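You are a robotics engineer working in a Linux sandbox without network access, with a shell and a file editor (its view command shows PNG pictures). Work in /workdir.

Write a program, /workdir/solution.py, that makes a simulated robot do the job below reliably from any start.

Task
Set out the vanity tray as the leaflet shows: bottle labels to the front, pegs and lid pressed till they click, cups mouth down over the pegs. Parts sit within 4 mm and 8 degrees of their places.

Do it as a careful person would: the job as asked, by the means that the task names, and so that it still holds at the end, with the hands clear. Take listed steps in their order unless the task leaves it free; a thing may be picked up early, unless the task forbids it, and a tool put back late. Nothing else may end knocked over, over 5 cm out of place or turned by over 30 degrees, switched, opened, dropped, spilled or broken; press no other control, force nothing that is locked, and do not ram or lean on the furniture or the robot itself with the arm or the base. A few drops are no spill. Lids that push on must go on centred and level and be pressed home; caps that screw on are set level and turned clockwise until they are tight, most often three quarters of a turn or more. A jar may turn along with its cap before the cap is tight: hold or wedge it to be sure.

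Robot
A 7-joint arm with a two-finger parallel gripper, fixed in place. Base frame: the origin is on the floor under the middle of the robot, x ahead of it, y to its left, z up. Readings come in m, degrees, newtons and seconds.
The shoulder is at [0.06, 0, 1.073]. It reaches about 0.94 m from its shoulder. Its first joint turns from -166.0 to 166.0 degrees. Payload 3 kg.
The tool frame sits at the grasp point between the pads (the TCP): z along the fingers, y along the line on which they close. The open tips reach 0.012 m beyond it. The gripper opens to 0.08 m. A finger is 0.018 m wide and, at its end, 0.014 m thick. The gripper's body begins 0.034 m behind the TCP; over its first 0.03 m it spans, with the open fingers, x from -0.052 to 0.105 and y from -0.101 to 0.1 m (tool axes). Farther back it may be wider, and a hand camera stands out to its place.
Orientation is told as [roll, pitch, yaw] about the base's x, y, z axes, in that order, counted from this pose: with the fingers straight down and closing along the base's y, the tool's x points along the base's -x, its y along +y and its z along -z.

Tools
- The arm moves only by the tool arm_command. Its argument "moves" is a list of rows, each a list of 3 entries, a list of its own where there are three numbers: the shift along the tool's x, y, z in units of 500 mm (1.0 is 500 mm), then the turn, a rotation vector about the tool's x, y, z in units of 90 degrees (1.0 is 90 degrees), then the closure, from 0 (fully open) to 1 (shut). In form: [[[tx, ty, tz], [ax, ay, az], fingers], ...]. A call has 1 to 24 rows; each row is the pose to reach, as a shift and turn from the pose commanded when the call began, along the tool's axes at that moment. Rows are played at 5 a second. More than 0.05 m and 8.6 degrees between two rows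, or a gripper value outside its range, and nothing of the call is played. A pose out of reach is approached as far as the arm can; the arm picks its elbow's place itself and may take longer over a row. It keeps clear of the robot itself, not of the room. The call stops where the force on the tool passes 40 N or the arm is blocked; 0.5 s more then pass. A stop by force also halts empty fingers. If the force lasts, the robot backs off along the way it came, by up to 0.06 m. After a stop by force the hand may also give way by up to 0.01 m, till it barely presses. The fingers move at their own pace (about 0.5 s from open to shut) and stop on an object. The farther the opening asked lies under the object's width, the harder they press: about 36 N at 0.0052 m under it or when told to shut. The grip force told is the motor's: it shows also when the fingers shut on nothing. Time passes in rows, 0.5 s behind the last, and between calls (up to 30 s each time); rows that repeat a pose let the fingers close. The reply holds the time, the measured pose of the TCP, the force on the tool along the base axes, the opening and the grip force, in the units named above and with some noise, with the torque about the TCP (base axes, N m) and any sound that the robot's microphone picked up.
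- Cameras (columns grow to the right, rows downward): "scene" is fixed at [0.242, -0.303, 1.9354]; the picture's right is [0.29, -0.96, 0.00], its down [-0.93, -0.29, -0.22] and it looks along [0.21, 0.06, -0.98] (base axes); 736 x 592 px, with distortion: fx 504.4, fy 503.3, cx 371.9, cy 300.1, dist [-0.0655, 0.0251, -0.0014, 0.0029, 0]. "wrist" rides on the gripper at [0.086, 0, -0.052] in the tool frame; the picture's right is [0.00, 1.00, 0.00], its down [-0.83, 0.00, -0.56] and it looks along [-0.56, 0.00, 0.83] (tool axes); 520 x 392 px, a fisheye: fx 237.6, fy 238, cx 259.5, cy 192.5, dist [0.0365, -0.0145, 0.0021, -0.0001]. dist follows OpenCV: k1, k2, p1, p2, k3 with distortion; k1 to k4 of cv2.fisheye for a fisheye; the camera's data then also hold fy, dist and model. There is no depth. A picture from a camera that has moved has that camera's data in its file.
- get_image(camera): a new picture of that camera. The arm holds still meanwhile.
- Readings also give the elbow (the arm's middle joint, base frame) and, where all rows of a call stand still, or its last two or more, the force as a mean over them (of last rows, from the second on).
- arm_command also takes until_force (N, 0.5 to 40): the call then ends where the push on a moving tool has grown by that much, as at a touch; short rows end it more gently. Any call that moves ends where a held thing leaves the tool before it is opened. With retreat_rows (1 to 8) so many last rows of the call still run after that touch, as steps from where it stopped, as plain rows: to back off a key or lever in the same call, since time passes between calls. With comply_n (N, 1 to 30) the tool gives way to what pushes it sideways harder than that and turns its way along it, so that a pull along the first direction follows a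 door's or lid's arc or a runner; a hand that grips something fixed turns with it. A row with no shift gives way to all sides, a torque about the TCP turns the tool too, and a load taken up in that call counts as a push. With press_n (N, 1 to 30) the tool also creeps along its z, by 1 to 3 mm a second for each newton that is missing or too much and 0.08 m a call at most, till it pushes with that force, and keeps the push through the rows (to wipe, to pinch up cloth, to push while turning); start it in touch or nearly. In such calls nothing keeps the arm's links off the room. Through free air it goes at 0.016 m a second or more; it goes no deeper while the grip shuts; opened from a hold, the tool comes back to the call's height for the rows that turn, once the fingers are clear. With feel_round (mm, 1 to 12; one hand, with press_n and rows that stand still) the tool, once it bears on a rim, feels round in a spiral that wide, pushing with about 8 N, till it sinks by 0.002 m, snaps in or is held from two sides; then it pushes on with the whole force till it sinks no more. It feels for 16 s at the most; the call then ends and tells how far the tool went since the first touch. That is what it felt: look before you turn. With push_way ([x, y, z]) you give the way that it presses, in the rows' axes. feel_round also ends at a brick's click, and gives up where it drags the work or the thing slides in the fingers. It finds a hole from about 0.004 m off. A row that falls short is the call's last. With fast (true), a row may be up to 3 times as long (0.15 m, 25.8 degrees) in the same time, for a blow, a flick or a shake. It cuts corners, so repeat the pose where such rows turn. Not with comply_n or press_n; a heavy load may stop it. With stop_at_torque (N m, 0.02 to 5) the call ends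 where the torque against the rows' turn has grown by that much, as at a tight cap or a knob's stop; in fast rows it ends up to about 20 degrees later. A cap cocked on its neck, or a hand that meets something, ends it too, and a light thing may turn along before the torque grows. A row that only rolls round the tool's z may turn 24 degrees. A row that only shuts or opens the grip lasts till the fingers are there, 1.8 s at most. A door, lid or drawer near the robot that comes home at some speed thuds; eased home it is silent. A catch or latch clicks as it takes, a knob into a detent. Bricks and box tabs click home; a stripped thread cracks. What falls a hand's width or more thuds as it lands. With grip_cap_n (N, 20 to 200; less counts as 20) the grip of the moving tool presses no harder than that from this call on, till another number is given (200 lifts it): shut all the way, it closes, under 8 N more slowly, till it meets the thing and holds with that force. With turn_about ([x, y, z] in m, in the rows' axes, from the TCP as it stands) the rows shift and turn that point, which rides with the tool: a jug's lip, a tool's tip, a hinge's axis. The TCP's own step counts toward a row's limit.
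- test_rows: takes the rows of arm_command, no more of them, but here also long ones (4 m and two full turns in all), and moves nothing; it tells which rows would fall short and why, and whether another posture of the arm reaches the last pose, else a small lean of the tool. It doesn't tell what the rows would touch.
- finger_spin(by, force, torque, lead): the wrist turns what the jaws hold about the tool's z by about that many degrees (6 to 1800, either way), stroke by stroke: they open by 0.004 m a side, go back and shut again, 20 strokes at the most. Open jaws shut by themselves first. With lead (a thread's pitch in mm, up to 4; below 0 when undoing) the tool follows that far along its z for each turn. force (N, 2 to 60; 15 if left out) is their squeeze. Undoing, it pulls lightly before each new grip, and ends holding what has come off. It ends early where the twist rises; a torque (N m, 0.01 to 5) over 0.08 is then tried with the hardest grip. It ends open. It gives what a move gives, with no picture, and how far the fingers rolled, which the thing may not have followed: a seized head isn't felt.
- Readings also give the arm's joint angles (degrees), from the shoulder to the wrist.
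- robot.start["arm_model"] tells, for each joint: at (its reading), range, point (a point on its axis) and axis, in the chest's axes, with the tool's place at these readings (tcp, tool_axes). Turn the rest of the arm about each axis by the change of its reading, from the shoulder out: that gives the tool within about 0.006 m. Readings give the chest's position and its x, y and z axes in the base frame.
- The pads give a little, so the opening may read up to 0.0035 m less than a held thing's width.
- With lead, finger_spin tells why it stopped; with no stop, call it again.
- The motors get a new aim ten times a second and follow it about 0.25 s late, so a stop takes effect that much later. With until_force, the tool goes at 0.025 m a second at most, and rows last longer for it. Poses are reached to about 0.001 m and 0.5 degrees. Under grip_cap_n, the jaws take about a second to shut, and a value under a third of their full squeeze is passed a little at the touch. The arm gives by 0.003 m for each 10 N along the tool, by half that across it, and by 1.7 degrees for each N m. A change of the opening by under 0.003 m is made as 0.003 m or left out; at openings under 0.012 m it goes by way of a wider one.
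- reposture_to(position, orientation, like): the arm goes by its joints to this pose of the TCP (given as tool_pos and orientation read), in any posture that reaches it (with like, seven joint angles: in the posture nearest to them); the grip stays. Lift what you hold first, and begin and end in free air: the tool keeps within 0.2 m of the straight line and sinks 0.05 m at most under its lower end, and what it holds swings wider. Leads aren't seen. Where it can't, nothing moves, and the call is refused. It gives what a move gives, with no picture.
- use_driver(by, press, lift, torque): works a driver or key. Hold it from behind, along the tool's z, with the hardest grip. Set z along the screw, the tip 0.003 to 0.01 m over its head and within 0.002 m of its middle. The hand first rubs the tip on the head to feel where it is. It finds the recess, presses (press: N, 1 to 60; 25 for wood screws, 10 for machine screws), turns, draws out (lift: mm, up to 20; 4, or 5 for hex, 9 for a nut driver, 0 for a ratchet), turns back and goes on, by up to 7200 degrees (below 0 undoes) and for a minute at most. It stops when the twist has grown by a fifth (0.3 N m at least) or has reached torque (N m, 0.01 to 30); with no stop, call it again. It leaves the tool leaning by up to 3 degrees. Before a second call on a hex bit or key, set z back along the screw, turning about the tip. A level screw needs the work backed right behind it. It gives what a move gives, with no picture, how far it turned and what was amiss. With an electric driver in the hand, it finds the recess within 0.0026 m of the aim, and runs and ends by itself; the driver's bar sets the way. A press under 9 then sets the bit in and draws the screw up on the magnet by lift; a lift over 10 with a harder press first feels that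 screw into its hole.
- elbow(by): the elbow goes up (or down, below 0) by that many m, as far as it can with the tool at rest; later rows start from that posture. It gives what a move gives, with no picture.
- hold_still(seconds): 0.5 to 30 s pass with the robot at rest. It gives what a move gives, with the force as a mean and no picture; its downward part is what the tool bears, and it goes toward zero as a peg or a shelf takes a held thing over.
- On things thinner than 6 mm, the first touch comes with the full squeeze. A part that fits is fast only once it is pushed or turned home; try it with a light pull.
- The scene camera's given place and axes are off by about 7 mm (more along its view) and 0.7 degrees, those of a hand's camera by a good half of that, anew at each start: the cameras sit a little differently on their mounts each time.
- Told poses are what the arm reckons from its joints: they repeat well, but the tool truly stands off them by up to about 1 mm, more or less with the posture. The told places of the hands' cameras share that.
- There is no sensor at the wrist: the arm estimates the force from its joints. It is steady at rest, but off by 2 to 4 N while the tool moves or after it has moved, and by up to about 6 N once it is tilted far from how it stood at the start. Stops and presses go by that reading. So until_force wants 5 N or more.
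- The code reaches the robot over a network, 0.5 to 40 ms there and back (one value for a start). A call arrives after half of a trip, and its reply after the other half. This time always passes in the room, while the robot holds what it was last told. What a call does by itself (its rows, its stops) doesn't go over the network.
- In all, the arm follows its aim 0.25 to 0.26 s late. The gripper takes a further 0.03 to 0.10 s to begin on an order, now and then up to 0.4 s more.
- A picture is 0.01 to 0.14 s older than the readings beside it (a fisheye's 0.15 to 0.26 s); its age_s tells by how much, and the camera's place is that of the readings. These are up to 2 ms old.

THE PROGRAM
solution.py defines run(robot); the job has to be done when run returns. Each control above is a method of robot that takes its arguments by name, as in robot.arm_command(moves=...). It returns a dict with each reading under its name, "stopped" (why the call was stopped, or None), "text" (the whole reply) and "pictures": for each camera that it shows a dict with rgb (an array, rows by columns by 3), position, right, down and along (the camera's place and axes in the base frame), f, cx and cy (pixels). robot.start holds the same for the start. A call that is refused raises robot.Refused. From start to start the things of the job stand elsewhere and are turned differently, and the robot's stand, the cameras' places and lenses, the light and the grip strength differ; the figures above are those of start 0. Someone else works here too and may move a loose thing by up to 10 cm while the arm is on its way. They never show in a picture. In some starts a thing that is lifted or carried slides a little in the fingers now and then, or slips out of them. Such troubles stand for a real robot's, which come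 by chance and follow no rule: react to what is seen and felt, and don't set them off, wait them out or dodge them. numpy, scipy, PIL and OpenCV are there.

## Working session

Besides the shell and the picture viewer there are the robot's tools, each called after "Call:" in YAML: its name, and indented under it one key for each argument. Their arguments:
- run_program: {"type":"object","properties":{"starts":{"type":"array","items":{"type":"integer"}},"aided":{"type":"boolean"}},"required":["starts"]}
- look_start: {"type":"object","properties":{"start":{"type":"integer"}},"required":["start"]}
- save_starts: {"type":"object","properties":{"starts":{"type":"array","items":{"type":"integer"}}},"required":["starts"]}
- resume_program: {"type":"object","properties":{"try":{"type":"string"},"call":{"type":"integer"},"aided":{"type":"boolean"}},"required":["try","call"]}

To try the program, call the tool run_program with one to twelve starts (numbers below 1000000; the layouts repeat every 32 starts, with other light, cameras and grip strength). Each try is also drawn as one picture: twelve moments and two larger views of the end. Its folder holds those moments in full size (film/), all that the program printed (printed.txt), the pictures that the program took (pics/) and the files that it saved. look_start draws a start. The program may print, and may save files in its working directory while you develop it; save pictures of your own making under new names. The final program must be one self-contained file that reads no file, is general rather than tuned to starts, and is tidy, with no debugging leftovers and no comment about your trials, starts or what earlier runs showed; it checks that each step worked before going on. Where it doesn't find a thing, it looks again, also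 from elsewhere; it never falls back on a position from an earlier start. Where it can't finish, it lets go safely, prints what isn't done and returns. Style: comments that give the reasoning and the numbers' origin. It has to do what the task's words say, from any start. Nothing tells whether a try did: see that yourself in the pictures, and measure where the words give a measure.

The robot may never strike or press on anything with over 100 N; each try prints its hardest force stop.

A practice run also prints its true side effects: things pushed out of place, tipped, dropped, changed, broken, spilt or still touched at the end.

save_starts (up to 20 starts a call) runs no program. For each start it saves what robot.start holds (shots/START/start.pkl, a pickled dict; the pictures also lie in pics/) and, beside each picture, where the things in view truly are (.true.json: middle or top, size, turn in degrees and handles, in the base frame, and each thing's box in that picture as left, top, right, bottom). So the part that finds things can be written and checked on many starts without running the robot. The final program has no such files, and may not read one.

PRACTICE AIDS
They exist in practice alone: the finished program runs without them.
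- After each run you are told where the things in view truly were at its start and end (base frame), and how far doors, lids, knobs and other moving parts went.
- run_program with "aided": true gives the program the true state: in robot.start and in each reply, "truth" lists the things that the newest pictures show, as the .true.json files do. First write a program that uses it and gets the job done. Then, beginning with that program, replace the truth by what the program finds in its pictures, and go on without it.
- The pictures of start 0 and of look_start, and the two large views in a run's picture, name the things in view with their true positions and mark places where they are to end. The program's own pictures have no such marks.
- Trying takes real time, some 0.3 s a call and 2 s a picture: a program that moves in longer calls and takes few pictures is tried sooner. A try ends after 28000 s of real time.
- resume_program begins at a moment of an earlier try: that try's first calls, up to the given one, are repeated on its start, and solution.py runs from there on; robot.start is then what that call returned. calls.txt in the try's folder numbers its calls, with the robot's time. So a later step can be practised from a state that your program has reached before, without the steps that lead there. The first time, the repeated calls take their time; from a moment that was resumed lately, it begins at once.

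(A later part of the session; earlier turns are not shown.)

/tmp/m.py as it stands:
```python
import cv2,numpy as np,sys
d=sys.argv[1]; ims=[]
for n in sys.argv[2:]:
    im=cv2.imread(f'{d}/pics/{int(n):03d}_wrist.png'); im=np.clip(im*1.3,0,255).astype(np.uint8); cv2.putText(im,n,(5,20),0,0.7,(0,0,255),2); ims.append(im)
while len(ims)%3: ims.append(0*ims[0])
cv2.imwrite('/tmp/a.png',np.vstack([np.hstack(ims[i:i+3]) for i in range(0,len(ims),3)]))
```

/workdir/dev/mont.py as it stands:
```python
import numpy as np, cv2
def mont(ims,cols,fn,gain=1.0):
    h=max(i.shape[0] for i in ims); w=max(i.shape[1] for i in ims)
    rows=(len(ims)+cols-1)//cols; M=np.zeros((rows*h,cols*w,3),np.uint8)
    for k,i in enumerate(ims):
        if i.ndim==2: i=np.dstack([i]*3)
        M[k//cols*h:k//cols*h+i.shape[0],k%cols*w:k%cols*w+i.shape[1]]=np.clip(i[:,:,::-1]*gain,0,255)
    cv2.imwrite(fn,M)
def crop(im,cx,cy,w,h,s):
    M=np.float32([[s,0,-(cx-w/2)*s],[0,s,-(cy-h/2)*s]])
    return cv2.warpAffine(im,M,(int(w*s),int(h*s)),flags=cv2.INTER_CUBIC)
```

```bash
cd /workdir && cat src/d_find.py
```

```text
# ----------------------------------------------------------------------------------------------
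# Finding things
# ----------------------------------------------------------------------------------------------

# Ratings. Things in their true places get 0.3 to 0.9, chance matches with other things seldom over 0.25.
GONE, FOUND, SURE, PLAIN = 0.12, 0.2, 0.28, 0.55


def note(*words):
    print(*words)


def likeness(tints, colour):
    """From 0 to 1. Shade and gloss change brightness a lot, and strong colours more than pale ones."""
    spread = 0.075 + 0.1 * np.hypot(*colour[:2])
    apart = np.maximum(tints, np.float32([-1, -1, BLACK[2]])) - np.float32(colour)
    return np.exp(-0.5 * ((apart / np.float32([spread, spread, 0.55])) ** 2).sum(-1))


def hue_match(tints, colour):
    """From 0 to 1. It keeps what is merely grey, like the tray or a shadow, from passing for a pale colour."""
    hue = np.subtract(colour, WHITE)[:2]
    if np.linalg.norm(hue) < 0.055:
        return 1
    return np.clip(2 * (tints[..., :2] - WHITE[:2]) @ hue / (hue @ hue), 0.2, 1)


def colour_match(colour, points, views, others=()):
    """How well the pictures show this colour at these points."""
    tints = np.vstack([view.tints_at(points[view.clear(points, others)]) for view in views])
    return likeness(tints, colour).mean() if len(tints) else 0.0


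class Search:
    """Seeks things on a patch of the counter.

    The pictures are laid on level planes. On the plane at the height of a thing's top, that top
    shows in its true form and in the same place in all of them, while everything else blurs."""

    def __init__(self, views, frame, size, cell, others=()):
        self.views, self.frame, self.cell, self.others = views, frame, cell, list(others)
        x, y = (np.arange(-side / 2, side / 2, cell) for side in size)
        self.grid = np.stack(np.meshgrid(x, y, 0.0), -1)[:, :, 0].astype(np.float32)
        self.planes = {}
        self.terrain = Terrain(self.others, frame[2, 3])

    def plane(self, height):
        """At this height (mm): the edges, as doubled directions, and the tints."""
        if height not in self.planes:
            points = transform(self.frame, self.grid + height * MM * UP)
            total = np.full(points.shape[:2], 0.3, np.float32)
            edges, tints = np.zeros(total.shape, np.complex64), np.zeros(points.shape, np.float32)
            for view in self.views:
                sparse = points[1::3, 1::3]
                clear = view.clear(sparse.reshape(-1, 3), self.others).reshape(sparse.shape[:2])
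                if not clear.any():
                    continue
                distance = np.linalg.norm(sparse - view.eye, axis=2)
                # A picture counts by the pixels that it spends on the place.
                weight = clear * (view.eye[2] - sparse[..., 2]).clip(0) / distance ** 3
                weight = cv2.resize(weight.astype(np.float32), points.shape[1::-1])
                blur = 0.35 * self.cell * view.focal[0] / max(distance[clear].min(), 0.1)
                image = cv2.GaussianBlur(view.rgb, (0, 0), max(blur, 0.6))
                laid = view.sample(view.project(points)[0], image)
                slope = (cv2.Sobel(laid, -1, 1, 0) + 1j * cv2.Sobel(laid, -1, 0, 1)) / 8
                doubled = (slope ** 2).mean(2)
                # Shadows make broad slopes, edges narrow ones; the grain's are up to about 1.5.
                sharp = cv2.morphologyEx(np.sqrt(np.abs(doubled)), cv2.MORPH_TOPHAT, np.ones((5, 5))) ** 2
                edges += weight * doubled / (np.abs(doubled) + 1e-6) * sharp / (sharp + 1.5 ** 2)
                tints += weight[..., None] * view.tint(laid)
                total += weight
            self.planes[height] = edges / total, tints / total[..., None]
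        return self.planes[height]

    def scan(self, thing, rest, turn):
        """Slides and turns the resting thing over the patch: the (score, pose) of each peak."""
        kind, eye = thing.kind, transform(inverse(rest), 0.4 * UP)
        points, tangents, _ = kind.shape.edges(eye)
        tangents = tangents @ rest[:3, :3].T
        crown = np.flatnonzero(~kind.shape.hides(eye, points, -0.4 * MM) & (np.abs(tangents[:, 2]) < 0.7))
        crown = crown[::len(crown) // 90 + 1]
        points, tangents, core = transform(rest, points[crown]), tangents[crown], kind.colour_points(rest)
        size = np.linalg.norm(points[:, :2], axis=1).max()
        turn = turn or (np.pi if lying(rest) else kind.period * DEG / 2)
        yaws = np.arange(-turn, turn, 1.5 * self.cell / size) if turn else [0.0]
        pad = int(size / self.cell) + 3
        rows, columns = self.grid.shape[:2]

        def padded(image):
            return np.pad(cv2.GaussianBlur(image.astype(np.float32), (0, 0), 0.7), pad)

        def windows(images, samples):
            corners = (np.rint(samples[:, :2] / self.cell).astype(int) + pad).tolist()
            return [image[row:row + rows, column:column + columns] for image, (column, row) in zip(images, corners)]

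        def at_levels(samples, make):
            levels = [3 * round(z / MM / 3) for z in samples[:, 2]]
            images = {z: padded(make(*self.plane(z))) for z in set(levels)}
            return [images[z] for z in levels]

        real, imaginary = (at_levels(points, lambda edges, _: part(edges)) for part in (np.real, np.imag))
        colours = at_levels(core, lambda _, seen: likeness(seen, thing.colour) ** 0.5 * hue_match(seen, thing.colour))
        best, best_yaw = np.full((rows, columns), -1.0, np.float32), np.zeros((rows, columns))
        for yaw in yaws:
            axes = rotation(yaw * UP).T
            x, y, _ = (tangents @ axes).T
            score = np.zeros((rows, columns), np.float32)
            for images, factors in ((real, y * y - x * x), (imaginary, -2 * x * y)):
                for window, factor in zip(windows(images, points @ axes), factors / len(points)):
                    cv2.scaleAdd(window, factor, score, score)
            if len(core):
                score *= sum(windows(colours, core @ axes)) / len(core)
            best_yaw[score > best] = yaw
            best = np.maximum(best, score)
        peaks = np.argwhere((best == cv2.dilate(best, np.ones((7, 7), np.uint8))) & (best > 0.01))
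        peaks = sorted(map(tuple, peaks), key=lambda at: -best[at])[:20]
        return [(best[at], self.frame @ upright(*self.grid[at], best_yaw[at]) @ rest) for at in peaks]

    def candidates(self, thing, count, rests=(np.eye(4),), turn=None):
        """The likeliest poses of the thing, resting in one of these ways and turned by up to turn."""
        peaks = [peak for rest in rests for peak in self.scan(thing, rest, turn)]
        return [T for _, T in sorted(peaks, key=lambda peak: -peak[0])[:count]]


def ways_to_rest(kind):
    """The poses in which a thing may be found over a point of the counter, in groups by likelihood."""
    yield [kind.resting()] * (kind is not SIGN)
    if kind.holds:
        on_tray = (TRAY_FLOOR, TRAY_TOP)
        yield [kind.resting(*lie) for lie in kind.lies]
        yield [kind.resting(*lie, level) for lie in kind.lies + ((0, 0),) * (kind is not SIGN) for level in on_tray]
        # With one end up on something, in steps that the search can tell apart.
        length = kind.length / MM
        slopes = np.degrees(np.arcsin(np.arange(12, min(0.7 * length, 110), 12) / length))
        yield [kind.resting(tip + side * slope, spin, level) for tip, spin in kind.lies
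               for slope in slopes for side in (-1, 1) for level in (0, TRAY_TOP - 4)
               ] + [kind.resting(90, 90 + roll) for roll in (-20, 20) if kind is SIGN]


def leanings(kind, T):
    """Poses of a thing that leans, with its top where it is when it stands at T."""
    top = pose(kind.length * UP)
    return [T @ top @ pose(axes=rotation(lean * DEG * way)) @ inverse(top)
            for lean in (6, 12, 19, 27) for way in circle(1, 0, sides=8)]


def cells_first(T, views, others):
    """The caddy's pose, rolled by quarter turns till its cells are where the pictures show them.
    Its sides are as wide as its top, and dark too, but of a log brightness of -1.6 against -2.6."""
    def blackness(T):
        top = transform(T, np.array(list(product(range(-36, 37, 12), range(-18, 19, 9), [CADDY_TOP]))) * MM)
        return sum((-2 - view.tints_at(top[view.clear(top, others)])[:, 2]).sum()
                   for view in views if unit(view.eye - top.mean(0)) @ T[:3, 2] > 0.3)

    middle = pose(CADDY.length / 2 * UP)
    rolled = [T @ middle @ stepped([0, 0, 0, roll * DEG, 0, 0]) @ inverse(middle) for roll in (90, -90, 180)]
    note("   black", [round(blackness(each)) for each in [T] + rolled])
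    return max([T] + rolled, key=blackness)


def top_first(kind, T, views, others):
    """A lying part's pose, turned end for end if need be. The long boxes have yellow tops, and
    the others have their names printed near their tops."""
    width, thickness, length = np.ptp(kind.shape.corners(), axis=0)
    turned = kind.end_for_end(T)
    if kind.shape.cones:
        note("   ends", [sum(view.confirms(kind.shape, each, others) for view in views) for each in (T, turned)])
        # An edge that should show and does not counts against a pose.
        return max(T, turned, key=lambda each: sum(
            view.confirms(kind.shape, each, others) - 0.25 * len(view.visible_edges(kind.shape, each, others)[0])
            for view in views))
    if kind in (KIT, COMB):
        top = [(length - 2 * MM) * UP]
        return max(T, turned, key=lambda each: colour_match(YELLOW, transform(each, top), views, others))
    marks = np.zeros(2)
    for view, side in product(views, (-1, 1)):
        across, along = np.meshgrid(np.linspace(-0.35, 0.35, 15) * width, np.linspace(0.76, 0.85, 9) * length)
        ends = transform(T, [np.stack([across, 0 * across + side * thickness / 2, z], -1)
                             for z in (along, length - along)])
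        sight = view.eye - ends.mean((0, 1, 2))
        if view.clear(ends[:, ::4, ::7].reshape(-1, 3), others).all():
            weight = max(side * T[:3, 1] @ unit(sight) - 0.2, 0) / (sight @ sight)
            marks += weight * view.tints_at(ends)[..., 2].std(2).mean(1)
    note("   marks", marks)
    return T if marks[0] >= marks[1] else turned


ROUND_ABOUT = np.arange(0, 360, 2) * DEG       # a bottle's wall, counted from its -y ...
LABEL_LEVELS = np.arange(21.0, 57.0, 0.5)       # ... and the heights (mm) of its label


def label_band(half_width):
    """For each turn of the label: where round the wall a centred mark of this half width is."""
    apart = np.abs(wrap(ROUND_ABOUT[:, None] - ROUND_ABOUT)) / DEG
    return np.clip((half_width - apart) / 6 + 0.5, 0, 1)


def unrolled(T, view, others):
    """The wall of a bottle at T, laid flat: its tints, its print, and how squarely each column shows."""
    normals = np.stack([np.sin(ROUND_ABOUT), -np.cos(ROUND_ABOUT), 0 * ROUND_ABOUT], 1)
    wall = transform(T, (13.9 * normals[:, None] + LABEL_LEVELS[:, None] * UP) * MM)
    facing = (unit(view.eye - wall.mean(1)) * (normals @ T[:3, :3].T)).sum(1)
    clear = view.clear(wall[:, 4::8].reshape(-1, 3), others).reshape(len(wall), -1).all(1)
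    tints = view.tints_at(wall)
    # Print is darker than the blank paper over and under it, whatever the shading.
    ink = cv2.morphologyEx(cv2.GaussianBlur(tints[..., 2], (0, 0), 1.5), cv2.MORPH_BLACKHAT, np.ones((1, 19)))
    return tints, ink, facing * clear


def label_misfit(bottle, view, others):
    """For each turn of the label: how badly that would explain a picture from afar.

    The label is pale paper that reaches 62 degrees to either side; on the white bottle only its
    lines of print show."""
    tints, ink, facing = unrolled(bottle.pose, view, others)
    distance = np.linalg.norm(view.eye - bottle.pose[:3, 3] - 0.04 * UP)
    # A column counts by the square of the pixels that a degree of it takes up.
    weight = (facing > 0.25) * (0.1 * facing / distance) ** 2
    if bottle.colour != WHITE:
        own = np.array(bottle.colour[:2])
        paper = np.clip(1.6 - 2 * np.median(tints[..., :2], 1) @ own / (own @ own), 0, 1)
        return 3 * (label_band(62) - paper) ** 2 @ weight
    # Blank wall shows up to 0.012 of ink. Print fades into that between 0.6 and 0.3 pixels to the
    # millimetre, so in such a picture it tells little if there is none to be seen.
    legible, misfit = np.clip(view.focal[0] * MM * facing.max() / distance / 0.3 - 1, 0, 1), 0
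    for level, half_width in bottle.lines:
        line = grey_closing(ink[:, np.abs(LABEL_LEVELS - level) < 2.6].max(1), 5, mode="wrap")
        seen, wanted = np.clip((line - 0.012) / 0.02, 0, 1), label_band(half_width - 2)
        misfit += (seen * (1 - wanted) + legible * wanted * (1 - seen)) @ weight
    return misfit


def label_turn(bottle, sightings, others):
    """The label's turn from close by, in (view, bottle's pose) pairs; None if its print does not show."""
    expected = sum(label_band(half_width)[..., None] * np.exp(-0.5 * ((LABEL_LEVELS - level) / 1.5) ** 2)
                   for level, half_width in bottle.lines)[..., 5:-7].reshape(len(ROUND_ABOUT), -1)
    match = 0
    for view, T in sightings:
        _, ink, facing = unrolled(T, view, others)
        ink = ink[:, 5:-7]      # without the paper's edges
        weight = np.repeat(np.clip(facing / max(facing.max(), 0.3) - 0.4, 0, 0.25), ink.shape[1]) + 1e-9
        weight /= weight.sum()
        seen, wanted = ink.ravel() - ink.ravel() @ weight, expected - (expected @ weight)[:, None]
        match += wanted @ (weight * seen) / np.sqrt((wanted ** 2 @ weight + 1e-3) * (seen ** 2 @ weight + 1e-6))
    # A label that faces the camera correlates by 0.6 to 0.9, a bare wall by under 0.3.
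    return wrap(ROUND_ABOUT[match.argmax()]) if match.max() > 0.5 * len(sightings) else None


def swayed(kind, place):
    """The poses that the sign can have in a slot, from tipped against one side to the other.
    It is so thin that a fit which starts over a degree off takes one of its faces for the other."""
    if kind is not SIGN or not place.host:
        return []
    most = 1.7 * MM / place.depth       # its play, over the slot's depth
    return [place.pose @ stepped([0, tip * place.depth / 2, 0, tip, 0, 0])
            for tip in np.linspace(-most, most, 2 * int(most / DEG) + 1)]


def caught(kind, place):
    """The poses in which a part can come to rest at its place without being properly in."""
    if kind is SIGN and place.host:
        # It can stick with one corner in its slot, which is 62 mm long, and its edge on the slot's end.
        cocked, (forward, *_, back) = [], swayed(kind, place)
        for side, slope in product((-1, 1), np.radians(range(12, 44, 6))):
            inside = min(place.depth / np.sin(slope), 62 * MM * np.cos(slope))
            cocked.append(pose((side * 31 * MM, 0, place.depth), rotation((0, -side * slope, 0)))
                          @ pose((side * (30 * MM - inside), 0, 0)))
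        return [T @ turn for T in (forward, back) for turn in cocked]
    half = kind.shape.corners()[:, :2].max(0)
    if half.min() < 15 * MM or not 0 < place.depth < 12 * MM:
        return []           # a slim part would fall either in or over
    poses = []
    for way in np.array([(1, 0, 0), (-1, 0, 0), (0, 1, 0), (0, -1, 0)]):    # the side that is up on the rim
        reach = half @ np.abs(way[:2])
        tipped = pose(-reach * way, rotation(np.cross(way, UP) * np.arcsin(place.depth / (2 * reach))))
        poses.append(place.pose @ tipped @ pose((reach + 2.5 * MM) * way))
    return poses


def least(misfit):
    """The index of the best turn. Where several fit alike, as on a side not yet seen, the middle one."""
    return (gaussian_filter1d(misfit, 1, mode="wrap") + 0.02 * gaussian_filter1d(misfit, 20, mode="wrap")).argmin()


@dataclass
class Sighting:
    pose: np.ndarray = None
    rating: float = 0
    host: Thing = None      # what the thing seems to stand in


def likeliest(*sightings):
    return max(sightings, key=lambda sighting: sighting.rating, default=Sighting())


class World:
    """What is known of where things are."""

    def __init__(self):
        self.things = make_things()
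        self.tray = self.things["tray"]
        self.counter = COUNTER
        self.extent = None      # the part of the counter on which things were found
        self.carried = None

    def standing(self, *but):
        return [thing for thing in self.things.values()
                if thing.pose is not None and thing is not self.carried and thing not in but]

    def obstacles(self, *but):
        return [(thing.kind.shape, thing.pose) for thing in self.standing(*but)]

    def terrain(self, *but):
        return Terrain(self.obstacles(*but), self.counter)

    def put(self, thing, T):
        """Sets a thing's pose, and with it those of all that stands in it."""
        for other in self.contents(thing):
            self.put(other, T @ inverse(thing.pose) @ other.pose)
        thing.pose = T

    def seats(self, thing):
        host, *place = thing.seat
        return [Place(upright(*np.array(place) * MM, turn * DEG), self.things[host], thing.depth * MM)
                for turn in thing.turns]

    def ready_for(self, thing):
        """Whether what the part goes into, or over, is in place."""
        needed = self.things[thing.covers or thing.seat[0]]
        return needed is self.tray or needed.seated

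    def check_seat(self, thing):
        """Notes whether the part is where it belongs, by somewhat less than the task allows."""
        def sits_in(seat):
            turn = lean_of(thing.pose) if len(thing.turns) > 2 else gap(thing.pose, seat.pose)[1]
            return gap(thing.pose, seat.pose)[0] < room and lean_of(thing.pose) < 6 * DEG and turn < 7 * DEG

        room = 2.6 * MM if thing.kind is SOAP else 3.5 * MM     # only the soap's seat lets it stray too far
        thing.seated = (bool(thing.seat) and self.ready_for(thing) and (thing.clicked or not thing.clicks)
                        and any(map(sits_in, self.seats(thing))))
        if thing.seated:
            thing.host = self.things[thing.seat[0]]

    def contents(self, thing):
        return [other for other in self.things.values() if other.host is thing]

    def forget(self, thing):
        thing.pose = None
        for each in [thing] + self.contents(thing):
            each.host, each.seated = None, False

    def refine(self, thing, T, views, doubt=3 * MM, free=False):
        """Fits a resting thing that is within about doubt of T: its pose and a rating from 0 to 1.
        If free, its height and lean are as doubtful as its place."""
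        kind, others = thing.kind, self.obstacles(thing)
        corners = transform(T, kind.shape.corners())
        middle = (corners.min(0) + corners.max(0)) / 2
        views = sorted((view for view in views if view.project(corners)[1].any()),
                       key=lambda view: np.linalg.norm(view.eye - middle))[:7]
        if not views:
            return T, 0.0
        reach = np.clip(1.5 * doubt * views[0].focal[0] / np.linalg.norm(views[0].eye - middle), 3, 14)
        size = np.linalg.norm(corners[:, :2] - middle[:2], axis=1).max()
        turn = doubt / size if kind.period or lean_of(T) > 10 * DEG else 0
        if kind is SIGN and lean_of(T) < 20 * DEG:
            turn = 0.2 * DEG    # its slot tells its turn better than its own edges do
        # The slim things that come in holders have play there, and may lean.
        height, lean = 0.5 * MM, 1.5 * DEG if thing.home or lean_of(T) > 2 * DEG else 0
        if free:
            height, lean = doubt, 5 * DEG
        elif abs(lean_of(T) - 90 * DEG) < 0.1 * DEG:    # it lies flat on something level
            height, lean = 0.1 * MM, 0
        T, fit = fit_pose(kind.shape, T, views, [doubt, doubt, height, lean, lean, turn],
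                          np.rint(np.geomspace(reach, 2, 4 + 3 * free)), others)
        colour = colour_match(thing.colour, kind.colour_points(T), views, others) if thing.colour else 1
        return T, fit.support * colour * min(fit.count / 30, 1)

    def realign(self, host, views):
        """Measures anew, from close by, what a part is about to be set into."""
        start, doubt = host.pose, 1.5 * MM
        if host.seated:     # what it holds may hide it, but it has little play in its pocket
            self.realign(host.host, views)
            start, doubt = min((seat.pose for seat in self.seats(host)), key=lambda T: gap(T, host.pose)[1]), 0.7 * MM
        self.put(host, self.refine(host, start, views, doubt)[0])
        note("  host", host.name, 1000 * (host.pose[:3, 3] - start[:3, 3]))

    def vacant(self, thing, T):
        """Whether no other thing is known to be where this one would be."""
        inner = transform(T, thing.kind.shape.corners().mean(0)[None])
        return not any(shape.hides(transform(inverse(at), inner + MM), transform(inverse(at), inner), 0)[0]
                       for shape, at in self.obstacles(thing, *self.contents(thing)))

    def best(self, thing, guesses, views, doubt=3 * MM, free=False):
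        rated = [self.refine(thing, T, views, doubt, free) for T in guesses]
        return max(rated, key=lambda pair: pair[1], default=(None, 0.0))

    def remeasure(self, thing, views, doubt=3 * MM):
        """Fits a thing that should be where it was."""
        sways = [T for place in self.places(thing) if place.host is thing.host for T in swayed(thing.kind, place)]
        return self.best(thing, [thing.pose] + sways, views, 0.5 * MM if sways else doubt)

    def pinpoint(self, thing, views):
        """Fits a thing that may be some millimetres off. One wide search can take an edge for the
        next, so narrow ones start from all round as well."""
        T, rating = self.remeasure(thing, views)
        if thing.host and thing.kind is not SOAP:       # it has little play there
            return T, rating
        guesses = [thing.pose] + [shifted(thing.pose, way) for way in circle(3 * MM, 0, sides=6)]
        other, rival = self.best(thing, guesses, views, 1.5 * MM)
        return (other, rival) if rival > rating + 0.05 else (T, rating)

    def missing(self, things, view):
        """Those of these things whose places the picture shows well, but not them."""
        gone = []
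        for thing in things:
            others = self.obstacles(thing)
            core = thing.kind.colour_points(thing.pose)
            if (len(core) and np.linalg.norm(core.mean(0) - view.eye) < 0.33 and view.clear(core, others).mean() > 0.7
                    and len(view.visible_edges(thing.kind.shape, thing.pose, others)[0]) >= 30):
                rating = self.remeasure(thing, [view])[1]
                if rating < 0.25: note(f"   review {thing.name} {rating:.2f} at {np.linalg.norm(core.mean(0) - view.eye):.2f}", _n())
                if rating < GONE:
                    gone.append(thing)
        return gone

    def home(self, thing):
        holder, x, z = thing.home
        return Place(pose((x * MM, 0, z * MM)), self.things[holder], 0.03)

    def places(self, thing):
        """What a part can stand in, as far as that has been found: its holder, and its seat."""
        places = ([self.home(thing)] if thing.home else []) + (self.seats(thing)[:1] if thing.seat else [])
        return [place for place in places if place.host.pose is not None]

    def search_for(self, thing, search, groups=4):
        """The likeliest pose on the patch. The odder a pose, the more it has to show."""
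        kind, doubt = thing.kind, 1.2 * search.cell

        def sighting(guess, oddness, free=False):
            T, rating = self.refine(thing, guess, search.views, doubt, free)
            return Sighting(T, rating * (1 if search.terrain.bears(kind, T) else 0.7) - oddness)

        best, guesses = Sighting(), []
        for oddness, rests in zip(0.03 * np.arange(groups), ways_to_rest(kind)):
            new = [T for T in search.candidates(thing, 12, rests) if self.vacant(thing, T)][:8]
            found = likeliest(*(sighting(T, oddness) for T in new))
            note(f"   search {thing.name} {oddness:.2f} {len(rests)} {found.rating:.2f}")
            best = likeliest(best, found)
            if best.rating > PLAIN and not lying(best.pose):
                return best
            if new:
                guesses += [found.pose] + (new[:6] if lying(found.pose) else leanings(kind, found.pose))
        if groups > 3 and kind.holds:   # it may be propped on a rim, or lean on another part
            found = likeliest(*(sighting(T, 0.1, free=True) for T in guesses))
            note(f"   search free {found.rating:.2f}")
            best = likeliest(best, found)
        return best

    def search_round(self, thing, near, views):
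        """Seeks a thing within 14 cm of this pose."""
        kind = thing.kind
        size = np.linalg.norm(kind.shape.corners()[:, :2], axis=1).max()
        cell = np.clip(size / 25, 2.5 * MM, 5 * MM)
        there = Sighting(*self.refine(thing, near, views, 1.2 * cell))
        note(f"   relocate {thing.name} there {there.rating:.2f}")
        if thing.host:
            still = Sighting(*self.remeasure(thing, views), thing.host)
            if still.rating > max(there.rating - 0.1, FOUND) and gap(still.pose, thing.pose)[0] < 4 * MM:
                return still
        patch = (0.28 + max(2 * size, kind.length),) * 2
        others = self.obstacles(thing, *self.contents(thing))
        search = Search(views, upright(*kind.middle(near)[:2], self.counter), patch, cell, others)
        options = [self.search_for(thing, search)]
        if search.terrain.bears(kind, there.pose):
            options.append(Sighting(there.pose, there.rating - 0.03 * lying(near)))
        # It may have fallen back into its holder, or into its seat.
        for place in self.places(thing):
            if gap(place.pose, near)[0] < 0.14:
                T, rating = self.best(thing, [place.pose] + swayed(kind, place) + caught(kind, place), views, 1.5 * MM)
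                options.append(Sighting(T, rating + 0.03, place.host))
        return likeliest(*options)

    def whole_counter(self, views, *but):
        return Search(views, self.tray.pose @ pose((0, 0.03, 0)), (1.36, 0.66), 2.5 * MM, self.obstacles(*but))

    def accept(self, thing, sighting, views):
        """Takes a sighting for true, and settles what the thing's form leaves open."""
        T, last, kind = sighting.pose, thing.pose, thing.kind
        if kind is CADDY:
            rolled = cells_first(T, views, self.obstacles(thing))
            T = T if rolled is T else self.best(thing, kind.doubles(rolled), views, 6 * MM, free=True)[0]
        elif lying(T):
            T = top_first(kind, T, views, self.obstacles(thing))
            if kind is SIGN:
                thing.turns = (0, 180)      # its faces are printed alike
        if last is not None and not lying(last) and not lying(T):
            # Of the turns that look alike, the nearest: what stands in the thing has not changed sides.
            turn = yaw_of(T) - yaw_of(last)
            T = T @ upright(0, 0, 0, (wrap(turn, kind.period * DEG) if kind.period else 0) - turn)
        if last is None or gap(T, last)[0] > 4 * MM:
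            thing.seated, thing.clicked, thing.label = False, False, 0
        thing.host = sighting.host
        self.put(thing, T)
        self.read_label(thing, views)

    def read_label(self, thing, views):
        """Adds these pictures to what is known of a bottle's label, and turns its pose to match."""
        if thing.kind is BOTTLE and not thing.seated and not lying(thing.pose):
            misfit = thing.label + sum(label_misfit(thing, view, self.obstacles(thing)) for view in views)
            thing.label = np.roll(misfit, -least(misfit))
            thing.pose = thing.pose @ upright(0, 0, 0, ROUND_ABOUT[least(misfit)])

    def take_stock(self, views):
        """Finds the things that have no pose yet, standing as they were handed out."""
        def settle(thing, sighting):
            if sighting.rating < 0.3: note("found", thing.name, round(sighting.rating, 2))
            if sighting.rating > FOUND:
                self.accept(thing, sighting, views)

        leaflet = self.things["leaflet"]
        if leaflet.pose is None:    # it stands behind the tray, facing the front
            search = Search(views, self.tray.pose @ pose((0.1, 0.25, 0)), (1.0, 0.4), 5 * MM, self.obstacles())
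            settle(leaflet, Sighting(*self.best(leaflet, search.candidates(leaflet, 3, turn=35 * DEG), views, 8 * MM)))
        # White things show faintly on the white counter, so they are sought once the rest is masked.
        for white in (False, True):
            search = self.whole_counter(views)
            for thing in self.things.values():
                if thing.pose is None and thing is not leaflet and (thing.colour == WHITE) == white:
                    home = thing.home and self.home(thing)
                    if home and home.host.pose is not None:
                        sways = swayed(thing.kind, home)
                        T, rating = self.best(thing, sways or [home.pose], views, 0.5 * MM if sways else 2 * MM)
                        settle(thing, Sighting(T, rating, home.host))
                    if thing.pose is None:
                        settle(thing, self.search_for(thing, search, groups=1))
```

```bash
cd /workdir && sed -n 70,130p runs/041_start203/notes.txt; cat dev/m.py; cat dev/common.py | head -50
```

```text
  gauge 0.23 [ 0.5 -0.1 -0.5] slid 0.22 [ 1.1 -0.2 -1. ] 131
  refit 0.23 turned 0.22 [ 1.1 -0.2 -1. ] 1
  host tray [-0.4 -0.2 -0.7]
  lowered [-0.7  1.2] [ -0.1   0.1 -12.5] of 6.0 [0.8, -0.4, 1.4] 134
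  pushed False [  1.6   0.8 -30.9] [3.0, -0.8, 9.1]
  pressed False [ 11.8   0.2 -31. ] [2.1, 4.4, 4.6] None
  lowered [ 0.7 -1.2] [  0.3  -0.1 -13.1] of 6.0 [0.5, 0.3, 0.5] 140
  pushed False [  0.5   0.3 -30.7] [-3.6, -1.8, 9.9]
  pressed False [  2.1  -6.  -30.7] [2.7, 3.9, 9.7] None
  lowered [2.3 1.4] [  0.4   0.1 -12.8] of 6.0 [-0.2, -0.9, -0.1] 146
  pushed False [  0.8   1.1 -31. ] [-2.7, -0.2, 9.2]
  pressed False [  1.8  -4.5 -30.9] [2.6, 0.1, 8.8] None
  lowered [-2.3 -1.4] [  0.4   0.4 -12.8] of 6.0 [0.4, 0.3, 2.1] 152
  pushed False [  0.4  -0.1 -31.1] [-4.6, -2.4, 11.0]
  pressed False [  4.9  -4.5 -30.9] [2.9, 2.8, 5.1] None
  lowered [0.4 1.4] [ -0.4  -0.1 -12.9] of 6.0 [0.6, 0.3, 0.6] 158
  pushed False [ -0.1  -0.2 -30.9] [-2.6, -1.7, 9.9]
  pressed False [  3.8  -4.4 -30.9] [2.3, 2.8, 5.3] None
  lowered [-0.4 -1.4] [  0.1  -0.3 -12.9] of 6.0 [0.8, 0.0, -0.3] 164
  pushed False [  0.3  -0.6 -31. ] [-3.0, -2.8, 9.9]
  pressed False [  5.4   1.1 -31. ] [-1.2, 3.0, 8.3] None
  gauge 0.17 [-1.3  0.1  1.1] slid 0.22 [-2.2  0.   2.6] 171
  refit 0.22 turned 0.25 [10.3  0.3 13.9] 4
  host tray [-0.1 -0.4  1.9]
  lowered [-1.4  0.4] [ -0.2   0.  -12.8] of 6.0 [0.2, 1.1, 1.3] 174
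  pushed False [  0.4   0.8 -33.8] [-0.1, -0.3, 3.2]
  pressed False [  2.2  -4.7 -33.9] [4.4, 2.5, 6.7] None
   STOPPED stopped in row 5: the held thing left the tool; the commanded pose is  call 177
TROUBLE the left peg slipped out of the fingers 177
   relocate left peg there 0.49
   search left peg 0.00 1 0.27
   search left peg 0.03 1 0.00
   search left peg 0.06 4 0.31
   search left peg 0.09 12 0.25
   search free 0.37
   relocate left peg 0.37 [ 9.2  2.9 10.3] 5
   relocate left peg there 0.24
   search left peg 0.00 1 0.16
   search left peg 0.03 1 0.00
   search left peg 0.06 4 0.34
   search left peg 0.09 12 0.26
   search free 0.28
   relocate left peg 0.34 [-22.7 -12.5  17.8] 90
   search left peg 0.00 1 0.26
   search left peg 0.03 1 -0.03
   search left peg 0.06 4 0.31
   afar 0.31
   ends [np.float32(189.39516), np.float32(145.20221)]
left peg seat cost 9.1 w 15.600068037695515 [-149.   28.] call 212
  latest 0.52
  hover 0.35 [ 3.7 -0.   0. ] -0.8
  alike 86 86 85 0
  closed w14.9 f31.7 s0.81 r0.81 [-1.7  0.  -1.2]
  gauge 0.90 [-1.1  0.   1.7] slid 0.88 [-2.2  0.   2.6] 230
  refit 0.90 turned 0.96 [ 0.9 -0.   5.3] 6
  host tray [ 0.8  0.2 -1.6]
  lowered [0. 0.] [-0.   0.1  7.3] of 6.0 [-3.4, -2.1, 1.5] 233
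  pushed False [ 4.1 -3.4 -2. ] [-2.7, -0.7, 1.7]
  pressed False [ 14.6 -14.1 -14.5] [-2.0, -2.3, 1.7] stopped in row 24: it sank and bears again, or is held from two sides; the commanded pose is now the measured one
  gauge 0.09 [ 0.9 -0.1 -0.4] slid 0.17 [ 5.4 -0.  -0.5] 240
  refit 0.09 turned 0.17 [-5.   0.1 -6.8] 12
import cv2,numpy as np,sys,glob,os,pickle
d=sys.argv[1]; ims=[]
L=pickle.load(open(d+'/log.pkl','rb'))
fs=sorted(glob.glob(d+'/pics/*_wrist.png'),key=lambda f:int(os.path.basename(f).split('_')[0]))
metas=[m for m in L['pics'] if m['camera']=='wrist']; fs=fs[len(fs)-len(metas):]
by={m['call']:f for m,f in zip(metas,fs)}
for n in sys.argv[2:]:
    k=min(by,key=lambda c:abs(c-int(n)))
    im=cv2.imread(by[k]); im=np.clip(im*1.3,0,255).astype(np.uint8); cv2.putText(im,str(k),(5,20),0,0.7,(0,0,255),2); ims.append(im)
while len(ims)%3: ims.append(0*ims[0])
cv2.imwrite('/tmp/a.png',np.vstack([np.hstack(ims[i:i+3]) for i in range(0,len(ims),3)]))
import sys,glob,pickle,json,os,time
sys.path.insert(0,'/workdir/dev')
for f in sorted(glob.glob('/workdir/src/[a-y]_*.py')):
    exec(compile(open(f).read(),f,'exec'),globals())
from mont import *
_n=lambda:0
_nudged=nudged
def nudged(T,step,frame=None): return _nudged(T,np.asarray(step))
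np.set_printoptions(precision=4,suppress=True,linewidth=170)
def overlay(view,items,s=4,box=None,gain=1.3,size=None,others=()):
    pts=[view.visible_edges(sh,T,others)[1] for sh,T in items]
    allp=np.vstack(pts)
    if box is None:
        if len(allp)==0: return np.zeros((10,10,3),np.uint8)
        lo,hi=allp.min(0)-8,allp.max(0)+8; c=(lo+hi)/2; w,h=hi-lo
        if size: s=size/max(w,h); w=h=max(w,h)
    else: c=np.array(box[:2]); w,h=box[2:]
    im=crop(np.clip(view.rgb*gain,0,255).astype(np.uint8),c[0],c[1],w,h,s)
    cols=[(255,0,0),(0,255,0),(0,80,255),(255,0,255),(255,255,0),(0,255,255)]
    for k,p in enumerate(pts):
        for u in (p-(c-[w/2,h/2]))*s: cv2.circle(im,(int(u[0]*16),int(u[1]*16)),16 if s>1.6 else 8,cols[k%6],-1,cv2.LINE_AA,4)
    return im
def ortho(view,T,xr,yr,z,s):
    X,Y=np.meshgrid(np.arange(xr[0],xr[1],1/s),np.arange(yr[1],yr[0],-1/s))
    px,ok=view.project(transform(T,np.stack([X,Y,0*X+z],-1)*MM))
    return view.sample(px,view.rgb,cv2.INTER_CUBIC)*ok[...,None]
def fit_shape(builder,par,T,views,reaches=(5,4,3,2,2),fixed=(),psig=(4,4,0,0,0,5),others=()):
    keys=[k for k in par if k not in fixed]; par=dict(par)
    sig=np.concatenate([np.array(psig)*np.array([MM]*3+[DEG]*3),np.full(len(keys),3.0)])+1e-9
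    for reach in reaches:
        sh=builder(**par); M=[]
        for v in views:
            eye=transform(inverse(T),v.eye); P,tn,ho=sh.edges(eye); k=~sh.hides(eye,P,-0.4*MM); k[k]=v.clear(transform(T,P[k]),others)
            _,px,nr,ho=v.visible_edges(sh,T,others); o,s=v.steps(px,nr,ho,reach); M.append((v,eye,k,nr,(px*nr).sum(1)+o,s))
        def res(z):
            d=z*sig; s2=builder(**{**par,**{k:par[k]+d[6+i] for i,k in enumerate(keys)}}); T2=nudged(T,d[:6],pose(T[:3,3]))
            return np.concatenate([(v.project(transform(T2,s2.edges(eye)[0][k]))[0]*nr).sum(1)-f for v,eye,k,nr,f,s in M])
        z=np.zeros(len(sig)); r=res(z); J=[]
        for e in np.eye(len(z)):
            try: J.append((res(2e-3*e)-r)/2e-3)
            except Exception: J.append((res(-2e-3*e)-r)/-2e-3)
        J=np.stack(J,1); w0=np.concatenate([m[5] for m in M])
        for k in np.geomspace(reach*.6,0.5,6):
            w=w0/(1+((r+J@z)/k)**2)**2; H=J.T@(J*w[:,None])+np.eye(len(z)); z=-np.linalg.solve(H,J.T@(w*r))
        d=z*sig; T=nudged(T,d[:6],pose(T[:3,3]))
        for i,k in enumerate(keys): par[k]+=d[6+i]
    sd=np.sqrt(np.diag(np.linalg.inv(H)))*sig
    print('  pos',T[:3,3],round(yaw_of(T)/DEG,1),' '.join(f'{k}={par[k]:.1f}({sd[6+i]:.1f})' for i,k in enumerate(keys)),'support %.2f'%((w0*(abs(r+J@z)<.8)).mean()))
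    return par,T
def load_run(d,first=0,last=None):
```

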